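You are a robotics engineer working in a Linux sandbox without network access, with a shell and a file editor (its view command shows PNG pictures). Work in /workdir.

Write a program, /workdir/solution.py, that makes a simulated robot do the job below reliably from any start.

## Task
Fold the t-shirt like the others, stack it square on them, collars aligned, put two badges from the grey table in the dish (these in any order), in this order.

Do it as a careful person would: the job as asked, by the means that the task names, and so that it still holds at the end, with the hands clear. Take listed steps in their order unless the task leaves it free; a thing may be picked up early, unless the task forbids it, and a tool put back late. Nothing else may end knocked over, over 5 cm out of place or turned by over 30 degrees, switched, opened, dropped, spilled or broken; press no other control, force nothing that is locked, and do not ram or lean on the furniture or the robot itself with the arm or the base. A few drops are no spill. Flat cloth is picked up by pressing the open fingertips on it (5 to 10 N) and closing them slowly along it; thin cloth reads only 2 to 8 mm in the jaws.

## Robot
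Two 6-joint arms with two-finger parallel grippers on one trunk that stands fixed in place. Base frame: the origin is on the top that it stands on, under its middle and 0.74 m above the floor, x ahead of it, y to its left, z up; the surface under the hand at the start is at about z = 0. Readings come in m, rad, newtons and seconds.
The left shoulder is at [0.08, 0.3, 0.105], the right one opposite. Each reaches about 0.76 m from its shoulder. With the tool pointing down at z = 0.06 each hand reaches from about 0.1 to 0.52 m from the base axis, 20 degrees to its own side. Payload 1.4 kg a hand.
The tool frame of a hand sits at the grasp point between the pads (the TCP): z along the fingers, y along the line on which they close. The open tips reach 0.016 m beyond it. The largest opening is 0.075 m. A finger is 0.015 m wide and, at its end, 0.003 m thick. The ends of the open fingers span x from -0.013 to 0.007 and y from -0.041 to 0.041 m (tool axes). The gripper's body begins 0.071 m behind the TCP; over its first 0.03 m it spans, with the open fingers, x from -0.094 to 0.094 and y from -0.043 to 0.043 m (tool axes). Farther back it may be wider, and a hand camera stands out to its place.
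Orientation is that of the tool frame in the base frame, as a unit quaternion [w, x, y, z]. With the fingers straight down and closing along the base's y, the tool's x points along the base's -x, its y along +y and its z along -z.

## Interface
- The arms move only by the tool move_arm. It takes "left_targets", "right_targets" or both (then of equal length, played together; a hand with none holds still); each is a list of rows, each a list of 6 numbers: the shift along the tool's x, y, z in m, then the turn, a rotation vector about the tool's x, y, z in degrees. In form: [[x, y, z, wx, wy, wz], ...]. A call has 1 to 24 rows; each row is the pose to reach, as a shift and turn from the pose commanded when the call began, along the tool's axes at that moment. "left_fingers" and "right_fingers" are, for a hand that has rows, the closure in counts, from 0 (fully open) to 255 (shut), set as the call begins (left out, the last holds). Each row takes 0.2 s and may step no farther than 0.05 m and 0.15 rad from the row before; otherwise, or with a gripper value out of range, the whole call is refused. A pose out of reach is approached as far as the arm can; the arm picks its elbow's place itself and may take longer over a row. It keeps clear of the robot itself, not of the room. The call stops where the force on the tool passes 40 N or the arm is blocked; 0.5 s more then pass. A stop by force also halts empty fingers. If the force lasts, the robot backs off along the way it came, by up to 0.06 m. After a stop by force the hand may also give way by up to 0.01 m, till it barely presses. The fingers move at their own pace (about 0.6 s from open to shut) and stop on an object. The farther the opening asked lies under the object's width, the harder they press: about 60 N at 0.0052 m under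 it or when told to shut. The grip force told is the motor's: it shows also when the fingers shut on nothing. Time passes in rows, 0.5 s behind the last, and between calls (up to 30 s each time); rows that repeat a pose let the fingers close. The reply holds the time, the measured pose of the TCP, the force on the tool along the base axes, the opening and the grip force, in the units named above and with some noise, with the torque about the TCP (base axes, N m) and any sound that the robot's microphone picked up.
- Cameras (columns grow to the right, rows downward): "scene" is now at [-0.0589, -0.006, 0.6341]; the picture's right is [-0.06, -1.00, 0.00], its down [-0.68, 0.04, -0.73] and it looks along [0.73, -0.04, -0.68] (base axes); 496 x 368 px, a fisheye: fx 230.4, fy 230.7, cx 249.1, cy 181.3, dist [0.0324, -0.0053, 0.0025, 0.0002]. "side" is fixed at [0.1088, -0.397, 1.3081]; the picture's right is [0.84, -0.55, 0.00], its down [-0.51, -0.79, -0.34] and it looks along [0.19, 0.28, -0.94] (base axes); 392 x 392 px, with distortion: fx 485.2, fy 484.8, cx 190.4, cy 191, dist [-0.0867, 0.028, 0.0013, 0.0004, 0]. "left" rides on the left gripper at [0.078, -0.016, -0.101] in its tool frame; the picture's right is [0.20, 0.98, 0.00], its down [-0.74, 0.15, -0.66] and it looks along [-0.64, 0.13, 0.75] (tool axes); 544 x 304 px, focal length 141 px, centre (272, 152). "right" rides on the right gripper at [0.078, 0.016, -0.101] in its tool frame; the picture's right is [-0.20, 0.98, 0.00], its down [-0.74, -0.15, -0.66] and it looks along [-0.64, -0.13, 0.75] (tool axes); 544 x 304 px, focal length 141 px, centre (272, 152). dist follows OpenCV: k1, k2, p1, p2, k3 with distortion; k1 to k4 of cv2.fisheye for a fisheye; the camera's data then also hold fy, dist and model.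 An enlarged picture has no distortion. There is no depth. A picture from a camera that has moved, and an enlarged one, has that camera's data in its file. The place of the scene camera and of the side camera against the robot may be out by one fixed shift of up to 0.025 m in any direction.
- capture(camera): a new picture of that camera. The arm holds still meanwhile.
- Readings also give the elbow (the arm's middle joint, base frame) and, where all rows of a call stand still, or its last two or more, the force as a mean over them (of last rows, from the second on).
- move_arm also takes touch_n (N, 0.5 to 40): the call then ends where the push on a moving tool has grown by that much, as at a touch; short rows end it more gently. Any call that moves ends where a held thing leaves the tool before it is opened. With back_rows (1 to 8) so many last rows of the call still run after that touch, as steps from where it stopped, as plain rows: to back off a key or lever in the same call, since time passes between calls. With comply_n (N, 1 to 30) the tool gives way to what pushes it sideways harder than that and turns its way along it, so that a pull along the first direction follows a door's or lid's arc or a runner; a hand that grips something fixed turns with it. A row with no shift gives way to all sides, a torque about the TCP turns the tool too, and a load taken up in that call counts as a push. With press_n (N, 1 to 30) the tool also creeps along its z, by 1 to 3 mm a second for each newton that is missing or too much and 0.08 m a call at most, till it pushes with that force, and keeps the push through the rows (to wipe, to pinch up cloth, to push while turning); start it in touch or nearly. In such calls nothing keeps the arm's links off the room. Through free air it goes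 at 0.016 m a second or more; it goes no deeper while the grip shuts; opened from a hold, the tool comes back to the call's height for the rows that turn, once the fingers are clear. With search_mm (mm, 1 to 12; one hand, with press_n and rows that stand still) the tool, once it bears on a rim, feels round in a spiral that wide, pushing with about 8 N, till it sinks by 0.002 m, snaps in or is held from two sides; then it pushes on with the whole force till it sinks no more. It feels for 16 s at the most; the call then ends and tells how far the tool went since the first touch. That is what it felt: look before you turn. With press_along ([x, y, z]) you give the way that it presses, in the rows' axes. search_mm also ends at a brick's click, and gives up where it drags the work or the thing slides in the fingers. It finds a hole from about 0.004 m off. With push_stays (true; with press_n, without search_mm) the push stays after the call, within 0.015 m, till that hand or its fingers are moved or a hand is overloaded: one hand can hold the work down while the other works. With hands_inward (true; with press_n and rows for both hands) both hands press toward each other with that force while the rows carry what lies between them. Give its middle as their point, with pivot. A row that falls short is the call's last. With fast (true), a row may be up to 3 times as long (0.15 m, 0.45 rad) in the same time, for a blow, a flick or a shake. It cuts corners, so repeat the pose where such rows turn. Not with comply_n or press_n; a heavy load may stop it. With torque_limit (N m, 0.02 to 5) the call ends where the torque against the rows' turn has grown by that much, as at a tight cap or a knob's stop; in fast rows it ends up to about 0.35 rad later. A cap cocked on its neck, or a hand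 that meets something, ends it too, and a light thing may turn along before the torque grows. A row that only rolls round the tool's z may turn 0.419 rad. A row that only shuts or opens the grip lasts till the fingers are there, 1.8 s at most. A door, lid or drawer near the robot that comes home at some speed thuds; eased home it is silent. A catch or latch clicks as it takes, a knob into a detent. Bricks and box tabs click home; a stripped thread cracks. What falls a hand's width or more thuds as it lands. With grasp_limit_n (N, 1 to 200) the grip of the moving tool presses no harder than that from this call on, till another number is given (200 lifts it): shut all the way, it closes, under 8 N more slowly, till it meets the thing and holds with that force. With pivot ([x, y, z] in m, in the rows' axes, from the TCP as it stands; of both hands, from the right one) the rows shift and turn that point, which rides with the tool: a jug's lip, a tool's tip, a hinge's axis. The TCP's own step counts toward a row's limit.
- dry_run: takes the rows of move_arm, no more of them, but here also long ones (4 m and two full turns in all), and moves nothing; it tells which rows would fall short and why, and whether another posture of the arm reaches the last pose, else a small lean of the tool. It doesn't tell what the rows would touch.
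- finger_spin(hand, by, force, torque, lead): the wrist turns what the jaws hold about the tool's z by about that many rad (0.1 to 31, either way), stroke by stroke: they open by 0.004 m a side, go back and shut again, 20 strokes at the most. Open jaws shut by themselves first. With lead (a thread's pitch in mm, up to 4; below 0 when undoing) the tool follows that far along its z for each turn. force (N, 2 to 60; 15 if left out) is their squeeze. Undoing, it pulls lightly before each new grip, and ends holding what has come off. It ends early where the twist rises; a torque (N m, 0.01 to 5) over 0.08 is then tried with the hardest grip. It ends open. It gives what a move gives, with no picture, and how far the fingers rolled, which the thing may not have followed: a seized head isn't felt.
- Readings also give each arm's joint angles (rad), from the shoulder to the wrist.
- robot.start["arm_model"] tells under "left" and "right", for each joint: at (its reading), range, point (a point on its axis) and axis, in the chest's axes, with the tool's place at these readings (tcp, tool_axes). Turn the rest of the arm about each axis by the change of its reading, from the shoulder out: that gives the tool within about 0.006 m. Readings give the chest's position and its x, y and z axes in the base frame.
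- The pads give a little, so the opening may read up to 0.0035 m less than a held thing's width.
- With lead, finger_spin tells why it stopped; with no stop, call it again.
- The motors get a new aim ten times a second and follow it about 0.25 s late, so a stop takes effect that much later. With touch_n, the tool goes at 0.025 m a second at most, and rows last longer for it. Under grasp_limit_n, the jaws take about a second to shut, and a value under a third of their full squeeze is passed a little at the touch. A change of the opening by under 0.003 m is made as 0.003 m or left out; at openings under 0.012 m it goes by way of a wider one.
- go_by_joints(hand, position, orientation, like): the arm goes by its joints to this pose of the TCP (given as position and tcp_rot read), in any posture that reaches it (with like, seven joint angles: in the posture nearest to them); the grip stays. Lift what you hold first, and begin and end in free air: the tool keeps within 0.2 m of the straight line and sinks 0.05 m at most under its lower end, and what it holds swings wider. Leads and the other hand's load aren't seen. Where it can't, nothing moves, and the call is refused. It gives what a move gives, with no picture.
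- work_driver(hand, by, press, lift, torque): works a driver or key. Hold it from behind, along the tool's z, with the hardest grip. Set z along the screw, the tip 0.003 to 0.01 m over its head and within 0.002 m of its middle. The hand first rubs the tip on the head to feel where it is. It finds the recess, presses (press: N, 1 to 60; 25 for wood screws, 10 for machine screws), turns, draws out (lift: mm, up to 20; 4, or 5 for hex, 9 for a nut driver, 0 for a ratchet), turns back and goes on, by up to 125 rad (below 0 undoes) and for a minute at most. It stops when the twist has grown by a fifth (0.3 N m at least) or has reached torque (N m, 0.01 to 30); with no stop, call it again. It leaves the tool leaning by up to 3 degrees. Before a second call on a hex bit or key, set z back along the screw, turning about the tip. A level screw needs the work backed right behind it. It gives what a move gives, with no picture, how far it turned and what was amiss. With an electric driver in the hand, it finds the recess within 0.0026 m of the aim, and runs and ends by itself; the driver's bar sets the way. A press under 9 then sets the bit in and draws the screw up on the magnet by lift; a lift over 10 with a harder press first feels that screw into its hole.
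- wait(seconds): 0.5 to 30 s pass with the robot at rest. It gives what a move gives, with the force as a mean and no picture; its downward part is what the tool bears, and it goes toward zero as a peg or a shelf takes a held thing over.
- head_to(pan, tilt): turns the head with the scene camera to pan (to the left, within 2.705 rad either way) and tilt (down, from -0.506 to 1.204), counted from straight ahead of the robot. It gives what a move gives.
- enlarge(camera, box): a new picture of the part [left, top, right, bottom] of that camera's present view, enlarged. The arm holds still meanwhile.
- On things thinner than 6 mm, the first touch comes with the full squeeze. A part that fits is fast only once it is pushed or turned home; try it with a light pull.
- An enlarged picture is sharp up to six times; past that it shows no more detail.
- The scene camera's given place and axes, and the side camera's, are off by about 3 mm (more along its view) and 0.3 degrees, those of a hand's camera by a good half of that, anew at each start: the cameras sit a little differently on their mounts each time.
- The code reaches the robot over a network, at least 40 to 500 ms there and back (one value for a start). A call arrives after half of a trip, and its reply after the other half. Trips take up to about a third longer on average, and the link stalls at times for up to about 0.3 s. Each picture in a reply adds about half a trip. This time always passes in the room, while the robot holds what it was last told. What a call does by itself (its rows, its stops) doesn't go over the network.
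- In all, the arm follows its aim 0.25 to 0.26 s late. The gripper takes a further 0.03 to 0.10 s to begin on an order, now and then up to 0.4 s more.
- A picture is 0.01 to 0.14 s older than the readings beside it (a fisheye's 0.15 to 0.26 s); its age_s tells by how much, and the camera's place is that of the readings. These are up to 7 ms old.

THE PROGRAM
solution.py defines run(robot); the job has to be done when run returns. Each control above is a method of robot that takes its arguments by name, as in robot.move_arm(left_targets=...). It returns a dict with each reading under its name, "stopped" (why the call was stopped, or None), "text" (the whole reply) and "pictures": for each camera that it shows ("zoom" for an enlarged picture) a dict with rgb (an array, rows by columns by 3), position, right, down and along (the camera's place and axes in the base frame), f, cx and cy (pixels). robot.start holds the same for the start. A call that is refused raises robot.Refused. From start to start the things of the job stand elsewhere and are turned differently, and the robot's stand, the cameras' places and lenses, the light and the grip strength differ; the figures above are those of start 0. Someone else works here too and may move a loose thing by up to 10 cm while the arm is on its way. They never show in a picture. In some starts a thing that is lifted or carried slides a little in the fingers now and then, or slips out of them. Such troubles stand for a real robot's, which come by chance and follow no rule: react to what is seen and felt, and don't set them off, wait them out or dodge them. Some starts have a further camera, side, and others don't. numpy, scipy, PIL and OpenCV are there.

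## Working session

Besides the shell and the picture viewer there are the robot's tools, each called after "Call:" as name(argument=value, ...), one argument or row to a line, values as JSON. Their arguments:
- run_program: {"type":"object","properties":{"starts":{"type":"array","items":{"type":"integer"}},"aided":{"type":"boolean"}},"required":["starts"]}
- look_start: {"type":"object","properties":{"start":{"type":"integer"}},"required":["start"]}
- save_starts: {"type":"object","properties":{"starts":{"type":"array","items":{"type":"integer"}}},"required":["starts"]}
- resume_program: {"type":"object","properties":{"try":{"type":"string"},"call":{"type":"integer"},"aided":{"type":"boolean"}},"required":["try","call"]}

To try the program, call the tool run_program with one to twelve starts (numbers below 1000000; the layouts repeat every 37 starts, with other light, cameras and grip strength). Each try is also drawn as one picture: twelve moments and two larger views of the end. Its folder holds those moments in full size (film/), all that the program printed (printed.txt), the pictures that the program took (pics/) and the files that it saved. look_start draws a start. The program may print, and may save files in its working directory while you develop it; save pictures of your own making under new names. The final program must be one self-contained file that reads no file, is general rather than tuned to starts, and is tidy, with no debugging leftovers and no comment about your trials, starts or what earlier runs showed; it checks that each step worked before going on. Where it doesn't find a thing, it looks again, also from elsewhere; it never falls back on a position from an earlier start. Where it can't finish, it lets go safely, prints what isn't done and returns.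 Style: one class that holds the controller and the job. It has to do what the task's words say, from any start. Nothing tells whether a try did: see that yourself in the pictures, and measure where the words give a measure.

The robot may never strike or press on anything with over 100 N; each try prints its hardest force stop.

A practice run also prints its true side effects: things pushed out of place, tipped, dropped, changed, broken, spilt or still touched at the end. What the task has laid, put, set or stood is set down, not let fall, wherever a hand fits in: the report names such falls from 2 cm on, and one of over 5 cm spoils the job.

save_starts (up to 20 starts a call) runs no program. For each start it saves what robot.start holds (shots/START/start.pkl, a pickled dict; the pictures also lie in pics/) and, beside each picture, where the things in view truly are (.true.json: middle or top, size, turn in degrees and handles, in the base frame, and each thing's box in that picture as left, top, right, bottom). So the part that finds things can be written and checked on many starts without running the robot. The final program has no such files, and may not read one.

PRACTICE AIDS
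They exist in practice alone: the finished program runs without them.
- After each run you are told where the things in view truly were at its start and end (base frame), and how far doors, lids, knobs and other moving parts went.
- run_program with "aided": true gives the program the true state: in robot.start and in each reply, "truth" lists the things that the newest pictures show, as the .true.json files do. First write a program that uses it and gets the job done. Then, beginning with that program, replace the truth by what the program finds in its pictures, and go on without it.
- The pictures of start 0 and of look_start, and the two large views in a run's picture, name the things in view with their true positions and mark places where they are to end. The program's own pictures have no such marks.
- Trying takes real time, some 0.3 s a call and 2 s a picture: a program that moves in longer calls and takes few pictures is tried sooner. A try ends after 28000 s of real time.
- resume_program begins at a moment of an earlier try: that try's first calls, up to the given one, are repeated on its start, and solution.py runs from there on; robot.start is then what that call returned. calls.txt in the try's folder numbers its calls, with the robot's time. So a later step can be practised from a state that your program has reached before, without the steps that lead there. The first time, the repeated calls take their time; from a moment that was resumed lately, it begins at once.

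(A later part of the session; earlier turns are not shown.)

```bash
cd /workdir; cat src/g_unfold.py src/h_fold.py src/x4.py src/dev_tail.py
```

```text
    # ---------------------------------------------------------------- unfolding

    def table_grip(self, hand, hold, least_tilt=0.0, roll=0.0):
        """The pose that best pinches cloth at a hold (x, y, closing direction), with the fingertips level."""
        point = np.array([min(hold[0], self.table_far - 0.018), hold[1], TIPS])
        rolls, tilts = np.reshape(np.meshgrid(np.arange(-1.9, 1.95, 0.1), np.arange(least_tilt, 0.75, 0.06)), (2, -1))
        yaws = self.azimuth(hand, point) + rolls
        rotations = about(Z, yaws) @ about(Y, -tilts) @ DOWN
        margins = np.minimum(*(self.joints(hand, point + lift * Z, rotations)[1] for lift in (0, 0.05)))
        costs = tilts ** 2 + 0.7 * np.cos(yaws - hold[2]) ** 2 + 0.15 * (rolls - roll) ** 2
        for rotation in rotations[margins > 0.07][np.argsort(costs[margins > 0.07])]:
            if self.wrist_radius(hand, point, rotation) > 0.16 and self.wall_gap(hand, point, rotation) > 0.005:
                return point - at_height(0.008 * rotation[:, 2], 0), rotation
        raise RuntimeError("the cloth lies out of the hand's reach")

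    def approach(self, grips):
        return {hand: self.route(hand, grip, height=0.12) for hand, grip in grips.items()}

    def hem_line(self):
        """How near the robot the hem is laid, for the collar to stay on the table."""
        return float(np.clip(self.table_far - 0.39, 0.115, 0.155))

    def lay_ends(self, width, final):
        """Where the hands end when they lay down cloth that they hold this far apart."""
        edge = rectangle(self.pile, self.pile[2], *PILE[:2])[:, 1].min() - PILE_MARGIN
        left = self.middle + width / 2
        if not final:
            left = min(max(left, 0.09), edge - 0.04)
        nearest = self.hem_line()
        radius = nearest + 0.01 if final else 0.19
        ends = {}
        for hand, y in zip(HANDS, (left, left - width)):
            aside = min(abs(y - self.base(hand)[1]), radius)
            ends[hand] = np.array([max(0.06 + np.sqrt(radius ** 2 - aside ** 2), nearest), y, 0.0])
        if final:
            ends["left"][0] = ends["right"][0] = max(end[0] for end in ends.values())
        ends["right"] = ends["left"] + width * unit(ends["right"] - ends["left"])
        return ends

    def over_end(self, hand, end, z):
        """The pose at this height on the slope down which a hand lays cloth."""
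        ahead = np.interp(z, [0.04, 0.05, 0.11, 0.38, 0.47], [0.0, 0.05, 0.145, 0.41, 0.43])
        point = np.array([min(end[0] + ahead, 0.6), end[1], z])
        low_pitch = np.interp(distance(point, self.base(hand)), [0.12, 0.17], [0.1, 0.4])
        return self.aimed(hand, point, np.interp(z, [0.05, 0.11, 0.38], [low_pitch, 0.5, 0.9]), 0.0,
                          SIDE[hand] * np.interp(z, [0.04, 0.05, 0.11, 0.38], [0.7, 0.5, 0.2, 0.0]))

    def hanging(self, ends):
        return {hand: self.aimed(hand, end + [0.46 - (ends["left"][0] + ends["right"][0]) / 2, 0, 0.49], 0.9)
                for hand, end in ends.items()}

    def lift_paths(self, grips, ends):
        """From two grips on the table up to where the cloth hangs between the hands."""
        stations = []
        for poses in grips, self.hanging(ends):
            left, right = (poses[hand][0] for hand in HANDS)
            stations.append(np.r_[(left + right) / 2, wrap(bearing(left - right) - np.pi / 2), distance(left, right),
                                  np.ravel([self.wrist_angles(hand, *poses[hand]) for hand in HANDS])])
        paths = {hand: [self.shifted(hand, 0.07 * Z, grips[hand])] for hand in HANDS}
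        for share, z in ((0.15, 0.2), (0.4, 0.33), (0.7, 0.43), (1.0, 0.49)):
            x, y, _, turn, width, *angles = stations[0] + (stations[1] - stations[0]) * share
            for hand, wrist in zip(HANDS, (angles[:3], angles[3:])):
                point = np.array([x, y, z]) + SIDE[hand] * width / 2 * heading(turn + np.pi / 2)
                paths[hand].append(self.aimed(hand, point, *wrist))
        return paths

    def plan_lay(self, left, right, final=False):
        """Grips by which the hands can take the cloth at these holds and lift it; None if they cannot."""
        turn = wrap(np.pi / 2 - bearing(left - right))
        if abs(turn) > 2.0 or distance(left, right) < 0.15:
            return None
        ends = self.lay_ends(distance(left, right), final)
        for tilts in (0.0, 0.0), (0.6, 0.0), (0.0, 0.6), (0.6, 0.6):
            try:
                grips = {hand: self.table_grip(hand, hold, tilt, -0.6 * turn)
                         for hand, hold, tilt in zip(HANDS, (left, right), tilts)}
            except RuntimeError:
                continue
            lifts = self.lift_paths(grips, ends)
            if self.feasible({hand: path + lifts[hand] for hand, path in self.approach(grips).items()}):
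                return grips
            self.note('no', tilts, self.state['text'][-200:])
        return None

    def sag(self):
        """How far the upper edge of the cloth sags between the hands."""
        left, right = (point + 0.012 * rotation[:, 2] for point, rotation in map(self.pose, HANDS))
        drops = np.arange(-0.05, 0.3, 0.003)
        points = np.linspace(left, right, 100) - drops[:, None, None] * Z
        picture = self.keep('hang', self.close_up(np.r_[points[0], points[-1] - 0.15 * Z]))
        parts = blobs(morph(colours(picture, points)["cloth"], cv2.MORPH_OPEN, 0.004))
        if not parts:
            raise RuntimeError("no cloth hangs between the hands")
        return max(float(np.percentile(drops[np.argmax(parts[0][:, 25:75], axis=0)], 90)), 0.0)

    def lay(self, grips, final=False):
        """Lift the cloth by two grips, draw it taut and lay it down toward the robot; where the hands end."""
        self.pinch(grips)
        width = distance(*map(self.position, HANDS))
        self.move(self.lift_paths({hand: self.pose(hand) for hand in HANDS}, self.lay_ends(width, final)), speed=0.24)
        for _ in range(4):
            self.check_hold()
            sag = self.sag()
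            taut = min(width + 0.65 * sag, 0.29 if final else 0.45)
            self.note('sag', width, sag, taut)
            if taut < width + 0.02 - 0.012 * final:
                break
            width = taut
            self.carry_cloth([self.hanging(self.lay_ends(width, final))])
        ends = self.lay_ends(width, final)
        for _ in range(8):
            path = [{hand: self.over_end(hand, ends[hand], z) for hand in HANDS} for z in (0.47, 0.38, 0.11, 0.05, 0.04)]
            if self.feasible({hand: [pair[hand] for pair in path] for hand in HANDS}):
                break
            self.note('no end', self.state['text'][-200:])
            ends = {hand: end + 0.012 * X for hand, end in ends.items()}
        self.carry_cloth(path, speed=0.2)
        self.note('laid', self.info('left'), self.info('right'))
        self.release()
        return ends

    def draw_out(self, points):
        """Lift the cloth by the corner that stands out most and lay it down as a rope; where that corner lies."""
        reach = np.linalg.norm(points - self.base("right")[:2], axis=1)
        room = (np.abs(in_frame(self.pile, points)) - np.array(PILE[:2]) / 2).max(1)
        scores = np.linalg.norm(points - points.mean(0), axis=1) - 0.6 * points[:, 1]
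        scores -= (room < 0.06) | (points[:, 0] > self.table_far)
        hand = "right" if np.any(reach < 0.58) else "left"
        if hand == "right":
            scores -= (reach > 0.61) | (reach < 0.17)
        self.pinch({hand: self.table_grip(hand, hold_at(points, points[np.argmax(scores)]))})
        if hand == "left":
            self.let_go()
            return []
        far = np.array([min(0.46, self.table_far - 0.03), self.middle + 0.17, 0.0])
        end = np.array([0.26, self.middle - 0.25, 0.0])
        self.move({hand: [self.shifted(hand, 0.15 * Z), self.aimed(hand, at_height((self.position(hand) + far) / 2, 0.42), 0.8),
                          self.aimed(hand, far + 0.48 * Z, 1.0), self.aimed(hand, far + 0.1 * (end - far) + 0.39 * Z, 0.9),
                          self.aimed(hand, far + 0.85 * (end - far) + 0.08 * Z, 0.4),
                          self.aimed(hand, end + 0.04 * Z, 0.3)]}, speed=0.24)
        self.check_hold([hand])
        self.release([hand])
        return [end]

    def let_go(self):
        """Lower whatever cloth the hands hold to the table, and open them."""
        hands = [hand for hand in HANDS if self.holds(hand)]
        if hands and all(self.position(hand)[2] < 0.08 for hand in hands):
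            self.release(hands)
            hands = []
        free = {hand: self.waiting(hand, FRONT) for hand in HANDS if hand not in hands}
        if free:
            self.travel(free, opening=0.04)
        if hands:
            width = min(distance(*map(self.position, HANDS)), 0.3) if len(hands) == 2 else 0.1
            self.travel({hand: self.aimed(hand, [0.28, self.middle + SIDE[hand] * width / 2, 0.06], 0.6) for hand in hands},
                        speed=0.2, height=0.2)
            self.release(hands)

    @staticmethod
    def holds_by_hem(pose, length, face_up, kinds):
        """Choices of holds (left, right, kind) on a shirt whose hem lies at a pose.

        Hem and shoulders go to the hands in the way that ends with the print down; a side serves to turn the shirt.
        """
        def hold(along, side, closing):
            return np.r_[on_table(pose, [along, side * (length / 2 - 0.018)]), pose[2] + closing]

        left = -1 if face_up else 1
        pairs = {"hem": [(hold(0.014, left, np.pi / 2), hold(0.014, -left, np.pi / 2))],
                 "shoulders": [(hold(0.3, left, np.pi / 2), hold(0.3, -left, np.pi / 2))],
                 "side": [(hold(0.02, side, 0.0), hold(0.3, side, 0.0))[::order] for order in (1, -1) for side in (1, -1)]}
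        return [(*pair, kind) for kind in kinds for pair in pairs[kind]]

    @staticmethod
    def holds_by_tips(points, ends):
        """Choices of holds on cloth that was just laid down: the newer held corner and the tip farthest away."""
        middle = points.mean(0) if len(ends) == 1 else np.mean(ends, axis=0)[:2]
        choices = []
        for end in ends[::-1]:
            corner = corner_near(points, end, end[:2] - middle, 0.08)
            if corner is not None:
                if len(ends) == 1:
                    tip = points[np.argmax(np.linalg.norm(points - corner, axis=1))]
                else:
                    tip = points[np.argmax(np.abs((points - middle) @ heading(bearing(ends[0] - ends[1]) + np.pi / 2)[:2]))]
                holds = [hold_at(points, corner), hold_at(points, tip)]
                kinds = ["new right", "new left"]
                orders = (1, -1) if corner[1] > tip[1] else (-1, 1)
                choices += [(*holds[::order], kinds[order < 0]) for order in orders]
        return choices

    def lies_ready(self, shirt, pose, strict):
        """Whether the shirt lies flat where it can be folded."""
        local = in_frame(pose, GRID[shirt])
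        shape = shirt_shape(pose) & (GRID[..., 0] < self.table_far)
        cover = np.sum(shirt & shape) / shape.sum()
        sleeves = min(local[:, 1].max(), -local[:, 1].min())
        self.note('ready?', cover, sleeves, np.ptp(local[:, 0]))
        return (cover > (0.89 if strict else 0.84) and sleeves > (0.215 if strict else 0.16) and abs(wrap(pose[2])) < 0.25
                and abs(pose[1] - self.middle) < 0.05 and 0.06 < pose[0] < self.table_far - 0.33)

    def unfold(self):
        """Lay the shirt down by ever better corners, till it lies flat and face down with its hem near; its pose."""
        ends, laid = [], []
        for _ in range(self.rounds):
            shirt, marks = self.look_at_shirt()
            points, hem = GRID[shirt], find_hem(shirt)
            pose, match = fit_shirt(shirt)
            spread = match > 0.45 and shirt.sum() > 0.78 * shirt_shape(pose).sum()
            face_up = marks.sum() * CELL ** 2 > 0.0008
            self.note('fit', pose, match, shirt.sum() * CELL ** 2, marks.sum() * CELL ** 2, hem and hem[0], hem and hem[1])
            if spread and hem and not face_up and self.lies_ready(shirt, pose, laid.count("hem") < 3):
                return pose
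            if hem and ends and not spread and all(abs(in_frame(hem[0], end)[0]) < 0.05 for end in ends):
                hem = None
            choices = []
            if hem and spread:
                again = laid[-2:] == ["hem", "hem"] or laid[-1:] == ["hem"] and in_frame(hem[0], pose)[0] < -0.03
                choices = self.holds_by_hem(*hem, face_up, ["hem", "shoulders", "side"][again:])
            elif hem:
                choices = self.holds_by_hem(*hem, face_up, ["hem"]) + self.holds_by_hem(*hem, not face_up, ["hem"])
            elif spread and laid[-1:] == ["hem"]:
                choices = self.holds_by_hem(pose, 2 * HALF_SHIRT[0, 1], face_up, ["shoulders", "side"])
            if ends and not (len(laid) > 4 and all(kind.startswith("new") for kind in laid[-5:])):
                choices += self.holds_by_tips(points, ends)
            try:
                for left, right, kind in choices:
                    grips = self.plan_lay(left, right, kind == "hem")
                    self.note('pair', left, right, kind, grips is not None)
                    if grips:
                        ends = list(self.lay(grips, kind == "hem").values())[::-1 if kind == "new left" else 1]
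                        break
                else:
                    ends, kind = self.draw_out(points), "rope"
            except RuntimeError as error:
                self.note('trouble', error)
                self.let_go()
                ends, kind = [], "failed"
            laid.append(kind)
        raise RuntimeError("the shirt could not be laid flat")

    # ---------------------------------------------------------------- folding

    def fold_side(self, pose, side):
        """Turn one side of the flat shirt over its middle, by the sleeve and the hem's corner."""
        local = in_frame(pose, GRID[self.look_at_shirt()[0]]) * [1, side]
        upper = local[local[:, 0] > 0.2]
        corner = corner_near(local, HALF_SHIRT[0], np.array([-1, 1]), 0.06)
        if corner is None or not len(upper) or upper[:, 1].max() < HALF_SHIRT[0, 1]:
            raise RuntimeError("the shirt does not lie flat any more")
        tip = upper[upper[:, 1] > upper[:, 1].max() - 0.025]
        spots = np.array([[tip[:, 0].mean(), tip[:, 1].max() - 0.018], corner + [0.022, -0.012]])
        own = HANDS[side < 0]
        for hands, tilts in (((own, OTHER[own]), (0.45, 0.62)), ((OTHER[own], own), (0.45, 0.0))):
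            grips, swings = {}, {}
            for hand, spot, tilt, lean in zip(hands, spots, tilts, (0.35, 0.0)):
                place = on_table(pose, spot * [1, side])
                closing = self.azimuth(hand, at_height(place, 0)) + np.pi / 2
                try:
                    point, rotation = grips[hand] = self.table_grip(hand, np.r_[place, closing], tilt)
                except RuntimeError:
                    break
                radius = spot[1] - FOLD_LINE
                shift = -side * (2 * radius - 0.02) * heading(pose[2] + np.pi / 2) + 0.008 * Z
                swings[hand] = [self.reachable(hand, point + shift * (1 - np.cos(angle)) / 2 + 0.7 * radius * np.sin(angle) * Z,
                                               about(heading(pose[2]), side * lean * angle / np.pi) @ rotation)
                                for angle in np.linspace(0, np.pi, 7)[1:]]
            if len(swings) == 2 and self.feasible({hand: path + swings[hand] for hand, path in self.approach(grips).items()}):
                self.note('side', side, hands, spots)
                self.pinch(grips)
                self.move(swings, speed=0.15)
                self.check_hold()
                self.release()
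                return
            self.note('no side', hands, self.state['text'][-200:])
        raise RuntimeError("the hands cannot reach the shirt's side")

    def fold_in_half(self):
        """Lift the shoulders of the folded strip and lay them on its hem."""
        shirt = self.look_at_shirt(0.008)[0]
        middle, yaw, length, width = self.measure_folded(shirt)
        along = heading(yaw)
        local = in_frame(np.r_[middle[:2], yaw], GRID[shirt])
        self.note('strip', middle, yaw, length, width, [np.percentile(local[np.abs(local[:, 0] - u) < 0.01, 1], [1, 99]).round(3).tolist() for u in (-0.16, -0.08, 0, 0.08, 0.15)])
        edge = middle + min(length / 2 - 0.018, (self.table_far - 0.018 - middle[0]) / along[0]) * along
        span = min(width, 0.19) - 0.035
        self.pinch(self.corner_grips(edge + (TIPS + 0.002) * Z, yaw, span, (0.7, 0.7)))
        span += 0.008
        self.carry_cloth([self.corner_grips(edge + z * Z, yaw, span, (0.6, 0.6), forward) for z, forward in ((0.12, 0.3), (0.25, 0.7))])
        hem = np.percentile(in_frame(np.r_[middle[:2], yaw], GRID[self.see_shirt(0.008)[0]])[:, 0], 0.5)
        self.note('hem', hem)
        self.carry_cloth([self.corner_grips(middle + (hem - 0.027 + ahead) * along + z * Z, yaw, span, (lean, lean), forward)
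                          for ahead, z, lean, forward in ((0.17, 0.2, 0.5, 0.9), (0.07, 0.125, 0.45, 1.0), (0.0, 0.06, 0.4, 1.0))])
        self.release(back=0.03)

    def check_folded(self):
        shirt, marks = self.look_at_shirt(0.012)
        middle, yaw, length, width = self.measure_folded(shirt)
        self.note('folded', middle, yaw, length, width, shirt.sum() * CELL ** 2 / length / width, marks.sum() * CELL ** 2, self.shirt())

    def make_room(self):
        """Slide the pile aside if the spread shirt would reach it."""
        pile = self.look_at_pile()
        spread = morph(shirt_shape(np.array([self.hem_line() - 0.02, self.middle, 0.0])), cv2.MORPH_DILATE, 0.012)
        if np.sum(spread & filled(rectangle(pile, pile[2], *np.add(PILE[:2], 2 * PILE_MARGIN)))) * CELL ** 2 > 0.001:
            self.shift_pile(np.array([0.28, min(self.middle + 0.335, self.table_left - 0.19), 0.0]), [0.03, 0.02, 0.2])

    def fold_shirt(self):
        self.make_room()
        self.clear_table()
        pose = self.unfold()
        for side in -1, 1:
            self.fold_side(pose, side)
        self.fold_in_half()
        self.check_folded()

    def stack_shirt(self):
        keep_off = morph(self.look_at_shirt(0.012)[0], cv2.MORPH_DILATE, 0.02)
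        self.shift_pile(np.array([0.365, np.clip(self.table_left - 0.235, 0.22, 0.27), 0.0]), [0.03, 0.03, 0.25], keep_off)
        self.stack()
        self.look_at_pile()
def run(robot):
    c=Dev(robot);c.rounds=8
    try:
        c.survey();c.fold_shirt();c.stack_shirt();c.note('done',c.shirt(),c.slabs())
    except RuntimeError as e: c.note('failed',e)

import time, pickle
class Dev(ShirtJob):
    def __init__(self,robot):
        super().__init__(robot);self.t0=time.time();self.n=0
        if 'left_position' not in self.state: self.call('wait',seconds=0.5)
        self.calls=0
    def call(self,control,**a):
        self.calls=getattr(self,'calls',0)+1
        return super().call(control,**a)
    def note(self,*a):
        a=[np.round(x,3).tolist() if isinstance(x,(np.ndarray,float,np.floating)) else x for x in a]
        with open('log.txt','a') as f: print('[%5.0f|%5.0f|%3d]'%(self.state['time_s'],time.time()-self.t0,self.calls),*a,file=f)
    def info(self,h):
        s=self.state;r=self.real(h)
        return '%s p%s f%s gap%.4f'%(h[0],self.position(h).round(3).tolist(),s[r+'_force'],s[r+'_finger_gap'])
    def true(self,name): return [t for t in self.state.get('truth',[]) if t['name']==name]
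    def memory(self): return {k:v for k,v in self.__dict__.items() if k not in('robot','state','t0','n','calls')}
    def keep(self,tag,pic,**extra):
        self.n+=1
        cv2.imwrite('k%02d_%s.jpg'%(self.n,tag),pic['rgb'][:,:,::-1],[1,92])
        pickle.dump((dict(pic),{k:v for k,v in self.state.items() if k!='pictures'},self.memory(),extra),open('k%02d_%s.pkl'%(self.n,tag),'wb'))
        return pic
    def slabs(self):
        T=sorted(self.true('folded yellow t-shirt'),key=lambda t:t['centre'][2]);m=self.mirror
        return [(t['centre'][0],m*t['centre'][1],round(m*float(wrap(np.radians(t['yaw']-90))),2)) for t in T]
    def shirt(self):
        T=self.true('yellow t-shirt')
        return T and (np.array(T[0]['own_corners']+[T[0]['neck']])*[1,self.mirror,1]).round(2).tolist()
    def things(self):
        m=self.mirror
        return [(t['name'][0],t['centre'][0],m*t['centre'][1],t['centre'][2],round(m*float(wrap(np.radians(t['yaw']))),2)) for t in self.true('dish')+self.true('badge')]
```

```bash
cd /workdir; cat src/b_motion.py src/c_vision.py src/f_cloth.py
```

```text
class ShirtJob:
    """Controller and job. A step that fails raises RuntimeError, and is then tried afresh."""

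    def __init__(self, robot):
        self.robot = robot
        self.state = dict(robot.start)
        self.mirror = 1
        self.camera_shift = np.zeros(3)
        self.overview = None
        self.table_far = self.table_left = self.table_right = None
        self.middle = 0.0           # y of the line along which the shirt is laid out
        self.pile = None            # (x, y, yaw) of the pile as last seen
        self.pile_home = None       # where the pile lay before it was moved
        self.dish_home = None       # where the dish stood before it was moved
        self.dish_yaw = 0.0         # followed from look to look, as the dish's two ends are alike
        self.stacked = False

    # ---------------------------------------------------------------- readings and kinematics

    def call(self, control, **arguments):
        try:
            reply = getattr(self.robot, control)(**arguments)
        except self.robot.Refused as refusal:
            raise RuntimeError(f"{control} was refused: {refusal}") from refusal
        self.state.update(reply)
        return reply

    def real(self, hand):
        return hand if self.mirror > 0 else OTHER[hand]

    def flip(self):
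        return np.diag([1.0, self.mirror, 1.0])

    def position(self, hand):
        return self.flip() @ self.state[self.real(hand) + "_position"]

    def rotation(self, hand):
        w, x, y, z = self.state[self.real(hand) + "_tcp_rot"]
        return self.flip() @ Rotation.from_quat([x, y, z, w]).as_matrix() @ self.flip()

    def pose(self, hand):
        return self.position(hand), self.rotation(hand)

    def gap(self, hand):
        return self.state[self.real(hand) + "_finger_gap"]

    @staticmethod
    def base(hand):
        return np.array([0.06, 0.3 * SIDE[hand], 0.0])

    def azimuth(self, hand, point):
        return bearing(point - self.base(hand))

    def polar(self, hand, radius, azimuth, z):
        return self.base(hand) + radius * heading(azimuth) + z * Z

    def joints(self, hand, point, rotation):
        """Joint angles for tool poses, and how far they stay from the arm's limits."""
        wrist = point - rotation @ [0.044, 0.0, 0.1665] - self.base(hand)
        radius = np.hypot(wrist[..., 0], wrist[..., 1])
        azimuth = np.arctan2(wrist[..., 1], wrist[..., 0])
        local = about(Z, -azimuth) @ rotation
        pitch = np.arctan2(local[..., 0, 2], -local[..., 2, 2])
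        out = radius - 0.02 - 0.0738 * np.sin(pitch)
        up = wrist[..., 2] - 0.105 + 0.0738 * np.cos(pitch)
        upper, fore = 0.264, 0.2523
        cosine = (out ** 2 + up ** 2 - upper ** 2 - fore ** 2) / (2 * upper * fore)
        bend = np.arccos(np.clip(cosine, -1, 1))
        shoulder = np.arctan2(out, up) - np.arctan2(fore * np.sin(bend), upper + fore * np.cos(bend))
        elbow = bend + 0.2403
        axis = local[..., 0, :] * np.cos(pitch)[..., None] + local[..., 2, :] * np.sin(pitch)[..., None]
        angles = np.stack([azimuth, shoulder, elbow, np.pi - pitch - shoulder - elbow,
                           np.pi / 2 + np.arcsin(np.clip(local[..., 1, 2], -1, 1)),
                           np.arctan2(axis[..., 1], -axis[..., 0])], -1)
        margin = np.minimum(angles - JOINT_LOW, JOINT_HIGH - angles).min(-1)
        margin = np.minimum(margin, np.where(cosine < 1, bend - 0.3, -cosine))
        return angles, np.minimum(margin, 5 * (radius - 0.05))

    def wrist_radius(self, hand, point, rotation):
        return distance(point - rotation @ [0.044, 0.0, 0.1665], self.base(hand))

    def wall_gap(self, hand, point, rotation):
        """How far the hand, its camera and the elbow stay from a wall behind the table's left end."""
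        if hand == "right" or self.table_left is None:
            return 1.0
        azimuth, shoulder = self.joints(hand, point, rotation)[0][:2]
        elbow = self.polar(hand, 0.02 + 0.264 * np.sin(shoulder), azimuth, 0)
        parts = (point + HAND_BULK[:, :3] @ rotation.T)[:, 1] + HAND_BULK[:, 3]
        return self.table_left + 0.008 - max(parts.max(), elbow[1] + 0.06)

    def reachable(self, hand, point, rotation):
        """The pose, tilted in the arm's plane by as little as brings it within reach."""
        point = np.array(point, float)
        tilts = np.arange(-0.8, 2.0, 0.02)
        choices = about(heading(self.azimuth(hand, point) - np.pi / 2), tilts) @ rotation
        margin = self.joints(hand, point, choices)[1]
        return point, choices[np.argmin(np.where(margin > 0.06, np.abs(tilts), 10 - margin))]

    def aimed(self, hand, point, pitch=0.0, lean=0.0, roll=0.0):
        """A pose told by the tool's angles against the arm's plane."""
        point = np.array(point, float)
        wrist = Rotation.from_euler("YXZ", [-pitch, lean, roll]).as_matrix()
        return self.reachable(hand, point, about(Z, self.azimuth(hand, point)) @ wrist @ DOWN)

    def wrist_angles(self, hand, point, rotation):
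        local = about(Z, -self.azimuth(hand, point)) @ rotation @ DOWN
        return Rotation.from_matrix(local).as_euler("YXZ") * [-1, 1, 1]

    def gripping(self, hand, point, closing, along=-Z, camera=None):
        """A pose told by the fingers' direction and the line on which they close."""
        point, along = np.array(point, float), unit(along)
        closing = unit(closing - along * (closing @ along))
        choices = [np.c_[np.cross(way, along), way, along] for way in (closing, -closing)]
        if camera is None:
            camera = self.base(hand) - at_height(point, 0)
        return self.reachable(hand, point, max(choices, key=lambda rotation: rotation[:, 0] @ camera))

    # ---------------------------------------------------------------- motion

    def rows(self, paths, speed):
        """Paths of poses, one for each moving hand, cut into rows that are played together."""
        most_turn = 0.28 if speed > 0.24 else 0.135
        rows = {hand: [self.pose(hand)] for hand in paths}

        def turn(start, end):
            return Rotation.from_matrix(end[1] @ start[1].T).as_rotvec()

        def between(start, end, share):
            rotation = Rotation.from_rotvec(turn(start, end) * share).as_matrix() @ start[1]
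            return start[0] + (end[0] - start[0]) * share, rotation

        def shares(starts, ends):
            count = max(max(np.linalg.norm(ends[hand][0] - starts[hand][0]) / (speed * ROW_TIME),
                            np.linalg.norm(turn(starts[hand], ends[hand])) / most_turn) for hand in paths)
            count = max(1, int(np.ceil(count - 0.03)))
            return np.arange(1, count + 1) / count

        for goals in zip(*paths.values()):
            starts = {hand: rows[hand][-1] for hand in paths}
            goals = {hand: self.reachable(hand, *goal) for hand, goal in zip(paths, goals)}
            for share in shares(starts, goals):
                last = {hand: rows[hand][-1] for hand in paths}
                step = {hand: self.reachable(hand, *between(starts[hand], goals[hand], share)) for hand in paths}
                for part in shares(last, step):
                    for hand in paths:
                        rows[hand].append(between(last[hand], step[hand], part))
        return {hand: poses[1:] for hand, poses in rows.items()}

    def targets(self, start, poses):
        """Poses as the shifts and turns that the robot takes, counted from a starting pose."""
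        origin, axes = start
        signs = np.array([1, self.mirror, 1, self.mirror, 1, self.mirror])
        return [(signs * np.r_[axes.T @ (point - origin),
                               Rotation.from_matrix(axes.T @ rotation).as_rotvec(degrees=True)]).tolist()
                for point, rotation in poses]

    def fingers(self, hands, opening):
        if opening is None:
            return {}
        return {self.real(hand) + "_fingers": int(255 * (1 - opening / FULL_OPENING)) for hand in hands}

    def move(self, paths, speed=0.2, opening=None, **options):
        """Play the paths and check that the hands got there."""
        rows = self.rows(paths, speed)
        for hand in paths:
            if min(self.wall_gap(hand, *pose) for pose in rows[hand]) < min(self.wall_gap(hand, *self.pose(hand)), 0) - 0.005:
                raise RuntimeError("the arm would come too near the wall")
        starts = {hand: self.pose(hand) for hand in paths}
        options.update(self.fingers(paths, opening), fast=speed > 0.24)
        for first in range(0, len(rows[next(iter(paths))]), 24):
            for hand in paths:
                batch = rows[hand][first:first + 24]
                options[self.real(hand) + "_targets"] = self.targets(starts[hand], batch)
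                starts[hand] = batch[-1]
            stopped = self.call("move_arm", **options)["stopped"]
            if stopped:
                self.note('stop', *[self.info(hand) for hand in paths])
                raise RuntimeError(f"the arm stopped: {stopped}")
            if any(np.linalg.norm(self.position(hand) - starts[hand][0]) > 0.03 for hand in paths):
                self.note('short', self.state['text'][-400:])
                raise RuntimeError("the arm fell short")

    def stay(self, hands, count, opening=None, **options):
        """Rows that stand still, for the fingers to move or the tool to press."""
        options.update({self.real(hand) + "_targets": [[0.0] * 6] * count for hand in hands})
        return self.call("move_arm", **options, **self.fingers(hands, opening))

    def feasible(self, paths):
        """Whether the arms can follow these paths, within their limits and off the wall."""
        return all(self.joints(hand, *pose)[1] > 0.03 and self.wall_gap(hand, *pose) > 0
                   for hand in paths for pose in paths[hand]) and self.clear(paths)

    def clear(self, paths):
        """Whether the arms can follow these paths without meeting the robot itself."""
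        rows = {self.real(hand) + "_targets": self.targets(self.pose(hand), paths[hand]) for hand in paths}
        return "fall short" not in self.call("dry_run", **rows)["text"]

    def route(self, hand, goal, start=None, height=0.13):
        """A way to a pose: up to a safe height, round the arm's base, and down."""
        start = start or self.pose(hand)
        ends = [np.r_[distance(point, self.base(hand)), self.azimuth(hand, point), max(point[2], height),
                      self.wrist_angles(hand, point, rotation)] for point, rotation in (start, goal)]
        path = [self.reachable(hand, at_height(start[0], ends[0][2]), start[1])]
        for share in (0.25, 0.5, 0.75):
            radius, azimuth, z, *angles = ends[0] + (ends[1] - ends[0]) * share
            path.append(self.aimed(hand, self.polar(hand, max(radius, 0.24), azimuth, z), *angles))
        return path + [self.reachable(hand, at_height(goal[0], ends[1][2]), goal[1]), goal]

    def travel(self, goals, speed=0.4, opening=None, height=0.13):
        """Take the hands to their goals: together, or one by one where they would meet."""
        paths = {hand: self.route(hand, goal, height=height) for hand, goal in goals.items()}
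        if len(paths) == 1 or self.clear(paths):
            self.move(paths, speed, opening)
        else:
            for hand in sorted(paths, key=lambda hand: not self.clear({hand: paths[hand]})):
                self.move({hand: paths[hand]}, speed, opening)

    def shifted(self, hand, shift, pose=None):
        point, rotation = pose or self.pose(hand)
        return self.reachable(hand, point + shift, rotation)

    def waiting(self, hand, stance):
        radius, azimuth, z, pitch = stance
        return self.aimed(hand, self.polar(hand, radius, azimuth * SIDE[hand], z), pitch)

    def park(self, left=FRONT, right=ASIDE):
        """Both hands to their waiting places."""
        goals = {hand: self.waiting(hand, stance) for hand, stance in zip(HANDS, (left, right))}
        goals = {hand: goal for hand, goal in goals.items() if np.linalg.norm(self.position(hand) - goal[0]) > 0.03}
        if goals:
            self.travel(goals)

    # ---------------------------------------------------------------- pictures

    def placed(self, picture, shift):
        """The picture with its camera corrected and mirrored into the planning frame."""
        axes = {axis: self.flip() @ picture[axis] for axis in ("right", "down", "along")}
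        return {**picture, **axes, "position": self.flip() @ (picture["position"] + shift)}

    def scene(self):
        """The head camera's whole view."""
        self.overview = self.call("capture", camera="scene")["pictures"]["scene"]
        return self.placed(self.overview, self.camera_shift)

    def close_up(self, points):
        """An enlarged picture of the part of the head camera's view that holds these points."""
        pixels = project(self.placed(self.overview, self.camera_shift), points)
        size = np.array(self.overview["rgb"].shape[1::-1])
        box = np.r_[np.clip(pixels.min(0), 0, size - 8), np.clip(pixels.max(0), 8, size)]
        reply = self.call("enlarge", camera="scene", box=[int(edge) for edge in box])
        return self.placed(reply["pictures"]["zoom"], self.camera_shift)

    def hand_view(self, hand):
        name = self.real(hand)
        return self.placed(self.call("capture", camera=name)["pictures"][name], 0.0)

    def calibrate(self):
        """Find the head camera's shift from the bolt holes in the arms' foot plates."""
        pictures, pixels, places = [], [], []
        for side in (1, -1):
            place = np.array([PLATE_HOLES[0], side * PLATE_HOLES[1], 0.0])
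            picture = self.close_up(rectangle(place, 0, 0.14, 0.14))
            grey = cv2.GaussianBlur(cv2.cvtColor(picture["rgb"], cv2.COLOR_RGB2GRAY), (0, 0), 1.5)
            bright = grey > np.mean(np.percentile(grey, [15, 60]))
            _, _, stats, centres = cv2.connectedComponentsWithStats(bright.astype(np.uint8))
            holes = [centre for (_, _, width, height, area), centre in zip(stats, centres)
                     if 40 < area < 500 and area > 0.6 * width * height and 0.6 < width / height < 1.6]
            if len(holes) == 4:
                pictures.append(picture)
                pixels.append(np.mean(holes, axis=0) + 0.5)
                places.append(place)

        def misfit(shift):
            errors = [project(picture, place - shift) - pixel for picture, pixel, place in zip(pictures, pixels, places)]
            return np.concatenate([*errors, 100 * shift])

        self.camera_shift = self.camera_shift + optimize.least_squares(misfit, np.zeros(3)).x

    def find_table(self, pictures):
        """The table's far edge and its two ends, from pictures in which the arms hide different parts."""
        maps = [sample(picture, level(0)) for picture in pictures]
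        masks = colours(pictures[0], level(0))
        ignored = morph(masks["cloth"] | masks["blue"], cv2.MORPH_DILATE, 0.02)
        rows, span = np.nonzero(MAP_X > 0.44)[0][::-1], np.abs(MAP_Y) < 0.35
        strength = edge_strength(maps[0][rows][:, span], ignored[rows][:, span])
        first = np.argmax(strength > min(0.07, 0.6 * strength.max()))
        self.table_far = MAP_X[rows[first + np.argmax(strength[first:first + 8])]]
        span = (MAP_X > -0.04) & (MAP_X < self.table_far)
        strength = np.mean([edge_strength(rgb[span].swapaxes(0, 1), ignored[span].T) for rgb in maps], axis=0)
        strength = np.sqrt(strength * (np.abs(MAP_Y) > 0.32))
        apart = int(TABLE_LENGTH / CELL)
        near = ndimage.maximum_filter1d(strength, 15)
        left = np.argmax(near[:-apart] + near[apart:] + 0.3 * (strength[:-apart] + strength[apart:]))
        self.table_left, self.table_right = MAP_Y[left], MAP_Y[left + apart]

    def find_pile(self, masks, camera, near=None):
        """The pile's (x, y, yaw), with the yaw pointing from the collar to the fold."""
        cloth = solid(masks["cloth"], 0.004) & (GRID[..., 0] < self.table_far + 0.08)
        depth = cv2.distanceTransform(cloth.astype(np.uint8), cv2.DIST_L2, 5) * CELL
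        if near is not None:
            depth[np.linalg.norm(GRID - near[:2], axis=-1) > 0.15] = 0
        seeds = []
        while depth.max() > 0.05 and len(seeds) < 16:
            peak = GRID[np.unravel_index(np.argmax(depth), depth.shape)]
            seeds += seeds_at(camera, peak, PILE)
            depth[np.linalg.norm(GRID - peak, axis=-1) < 0.1] = 0
        if not seeds:
            raise RuntimeError("the pile was not found")
        pose = fit_box(cloth, camera, PILE, seeds)[0]
        top = seen_on_table(camera, rectangle(pose, pose[2], 0.9 * PILE[0], 0.9 * PILE[1]) + PILE[2] * Z)
        marks = masks["print"] & filled(top)
        towards_fold = GRID[marks].mean(0) - top.mean(0)[:2] if marks.any() else np.zeros(2)
        fits = [fit_box(cloth, camera, PILE, [pose + [0, 0, quarter * np.pi / 2]]) for quarter in range(4)]
        return max(fits, key=lambda fit: fit[1] + 10 * towards_fold @ heading(fit[0][2])[:2])

    def find_boxes(self, mask, camera, size):
        """Poses of the things of this size and colour on the table, the clearest first."""
        on_table = ((GRID[..., 0] < self.table_far + 0.03) & (GRID[..., 1] < 0.25)
                    & (GRID[..., 1] > self.table_right - 0.02))
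        found = []
        for blob in blobs(morph(mask & on_table, cv2.MORPH_CLOSE, 0.06 * size[0] + 0.002)):
            blob = filled(GRID[blob])
            if 0.5 < blob.sum() * CELL ** 2 / (size[0] * size[1]) < 3.5:
                found.append(fit_box(blob, camera, size, seeds_at(camera, GRID[blob].mean(0), size)))
        return [pose for pose, quality in sorted(found, key=lambda fit: -fit[1]) if quality > 0.6
                and pose[0] < self.table_far and pose[1] > self.table_right]

    def survey(self):
        """Calibrate, find the table and the pile, and choose the planning frame."""
        self.call("head_to", pan=0.0, tilt=HEAD_TILT)
        self.mirror = 1
        self.park(FRONT, FRONT)
        self.scene()
        self.calibrate()
        pictures = [self.keep('survey', self.scene())]
        for stance in ((ACROSS, FRONT), (FRONT, ACROSS)):
            self.park(*stance)
            pictures.append(self.keep('survey', self.scene()))
        self.find_table(pictures)
        masks = united([colours(picture, level(0)) for picture in pictures])
        pile, quality = self.find_pile(masks, pictures[0]["position"])
        self.note('survey', self.camera_shift, self.table_far, self.table_left, self.table_right, pile, quality)
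        if pile[1] < 0:
            self.mirror = -self.mirror
            self.table_left, self.table_right = -self.table_right, -self.table_left
        self.pile = pile * [1, self.mirror, self.mirror]
        self.middle = max(float(np.clip(self.pile[1] - 0.38, -0.05, -0.02)), self.table_right + 0.41)
        self.look_at_pile(anew=True)

    def look_at_pile(self, anew=False):
        """Measure the pile near where it is thought to be."""
        views = []
        for left in [BEHIND if self.pile[1] > 0.38 else FRONT] + [ACROSS] * int(self.pile[1] > 0.33):
            self.park(left if left != BEHIND or self.table_left > 0.67 else FRONT)
            picture = self.keep('pile', self.close_up(rectangle(self.pile, 0, 0.42, 0.42) + 0.04 * Z))
            views.append(colours(picture, level(0)))
        masks, camera = united(views), picture["position"]
        if anew:
            pose, quality = self.find_pile(masks, camera, self.pile)
        else:
            size = (*PILE[:2], PILE[2] + PACKAGE_HEIGHT * self.stacked)
            shifts = [np.r_[reach * heading(angle)[:2], 0] for reach in (0.03, 0.08) for angle in np.arange(5) * 1.26]
            pose, quality = fit_box(solid(masks["cloth"], 0.004), camera, size, [self.pile + shift for shift in shifts])
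        self.note('pile seen', pose, quality, self.slabs())
        if quality < 0.3:
            raise RuntimeError("the pile was not seen clearly")
        self.pile = np.array([*pose[:2], wrap(pose[2])])
        return self.pile

    # ---------------------------------------------------------------- handling cloth

    def look_at_shirt(self, z=0.004):
        self.park()
        return self.see_shirt(z)

    def see_shirt(self, z):
        """Map masks of the shirt and of its print, at this height."""
        picture = self.keep('shirt', self.close_up(rectangle([0.35, self.middle + 0.03], 0, 0.58, 0.76)))
        masks = colours(picture, level(z))
        camera = picture["position"] - z * Z
        cloth = masks["cloth"] & ~box_shadow(camera, self.pile, (*PILE[:2], PILE[2] - z), PILE_MARGIN)
        parts = blobs(solid(cloth & (GRID[..., 0] < self.table_far + 0.03), 0.004))
        if not parts or parts[0].sum() * CELL ** 2 < 0.008:
            raise RuntimeError("the shirt was not found")
        return parts[0], masks["print"] & parts[0]

    def pinch(self, grips, opening=0.04):
        """Press the open fingertips on the cloth and close them, for each hand at its pose."""
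        self.travel({hand: self.shifted(hand, 0.05 * Z, pose) for hand, pose in grips.items()},
                    opening=opening, height=0.12)
        for wider in (0.012, 0.024, None):
            self.move({hand: [pose] for hand, pose in grips.items()}, speed=0.15)
            self.stay(grips, 5, press_n=6)
            self.stay(grips, 1, opening=0.0)
            self.note('pinch', *[self.info(hand) for hand in grips])
            grips = {hand: pose for hand, pose in grips.items() if not 0.0012 < self.gap(hand) < 0.02}
            if not grips:
                return
            if wider:
                self.move({hand: [self.shifted(hand, 0.03 * Z, pose)] for hand, pose in grips.items()},
                          opening=opening + wider)
        raise RuntimeError("the fingers caught no cloth")

    def holds(self, hand):
        return 0.0004 < self.gap(hand) < 0.02

    def check_hold(self, hands=HANDS):
        if not all(self.holds(hand) for hand in hands):
            raise RuntimeError("the cloth slipped out of the fingers")

    def release(self, hands=HANDS, back=0.0):
        """Let go of the cloth and draw the fingers out of it."""
        self.stay(hands, 1, opening=0.028)
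        out = {hand: self.shifted(hand, -back * self.rotation(hand)[:, 2] + 0.005 * Z) for hand in hands}
        self.move({hand: [pose, self.shifted(hand, 0.07 * Z, pose)] for hand, pose in out.items()}, speed=0.24)

    def corner_grips(self, middle, yaw, width, leans, forward=0.0):
        """Poses of both hands astride the two ends of an edge that lies across the yaw.

        The hands lean in from the sides to keep clear of each other, and may be tipped forward.
        """
        along, across = heading(yaw), heading(yaw + np.pi / 2)
        tip = about(across, -forward)
        return {hand: self.gripping(hand, middle + SIDE[hand] * width / 2 * across, tip @ along,
                                    tip @ (-SIDE[hand] * np.sin(lean) * across - np.cos(lean) * Z),
                                    SIDE[hand] * across - 0.3 * along) for hand, lean in zip(HANDS, leans)}

    def carry_cloth(self, poses, speed=0.15):
        """Move both hands through pairs of poses, and check that they still hold the cloth."""
        self.move({hand: [pair[hand] for pair in poses] for hand in HANDS}, speed)
        self.check_hold()

    @staticmethod
    def measure_folded(mask):
        """Middle, yaw, length and width of a folded shirt that lies roughly along x."""
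        points = GRID[mask]
        best = None
        for yaw in np.arange(-0.4, 0.4, 0.01):
            axes = about(Z, yaw)[:2, :2]
            low, high = np.percentile(points @ axes, [1, 99], axis=0)
            if best is None or np.prod(high - low) < np.prod(best[2]):
                best = at_height(axes @ (low + high) / 2, 0), yaw, high - low
        return best[0], best[1], *(best[2] / 0.98)

    def stack(self):
        """Lift the folded shirt by the corners of its fold and draw it onto the pile."""
        middle, yaw, length, width = self.measure_folded(self.look_at_shirt(0.012)[0])
        self.note('package', middle, yaw, length, width)
        inset, span, leans = 0.018, width - 0.036, (0.2, 0.7)
        edge = middle + (length / 2 - inset) * heading(yaw)
        self.pinch(self.corner_grips(edge + (TIPS + 0.002) * Z, yaw, span, leans), opening=0.05)
        span += 0.008
        self.carry_cloth([self.corner_grips(edge - back * heading(yaw) + z * Z, yaw, span, leans, forward)
                          for back, z, forward in ((0.01, 0.1, 0.1), (0.06, 0.19, 0.3), (0.12, 0.3, 0.5))])
        self.keep('hang', self.close_up([[0.3, y, z] for y in (-0.2, 0.35) for z in (0, 0.4)]))

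        def over_pile(ahead, z, forward):
            spot = at_height(self.pile, PILE[2] + z) + ahead * heading(self.pile[2])
            return self.corner_grips(spot, self.pile[2], span, leans, forward)

        near, far = -PILE[0] / 2 - PILE_MARGIN, length / 2 - inset
        self.carry_cloth([over_pile(near - 0.015, 0.24, 0.5), over_pile(near - 0.015, 0.19, 0.4)])
        self.keep('hang', self.close_up([[0.3, y, z] for y in (0.0, 0.45) for z in (0, 0.35)]))
        self.carry_cloth([over_pile(near + 0.06, 0.155, 0.3), over_pile(near + 0.14, 0.095, 0.1),
                          over_pile(far, TIPS + 0.008, 0.0)], speed=0.12)
        self.note('laid', self.info('left'), self.info('right'))
        self.keep('laid', self.close_up(rectangle(self.pile, 0, 0.36, 0.36) + 0.06 * Z))
        self.release(back=0.02)
        self.stacked = True
```

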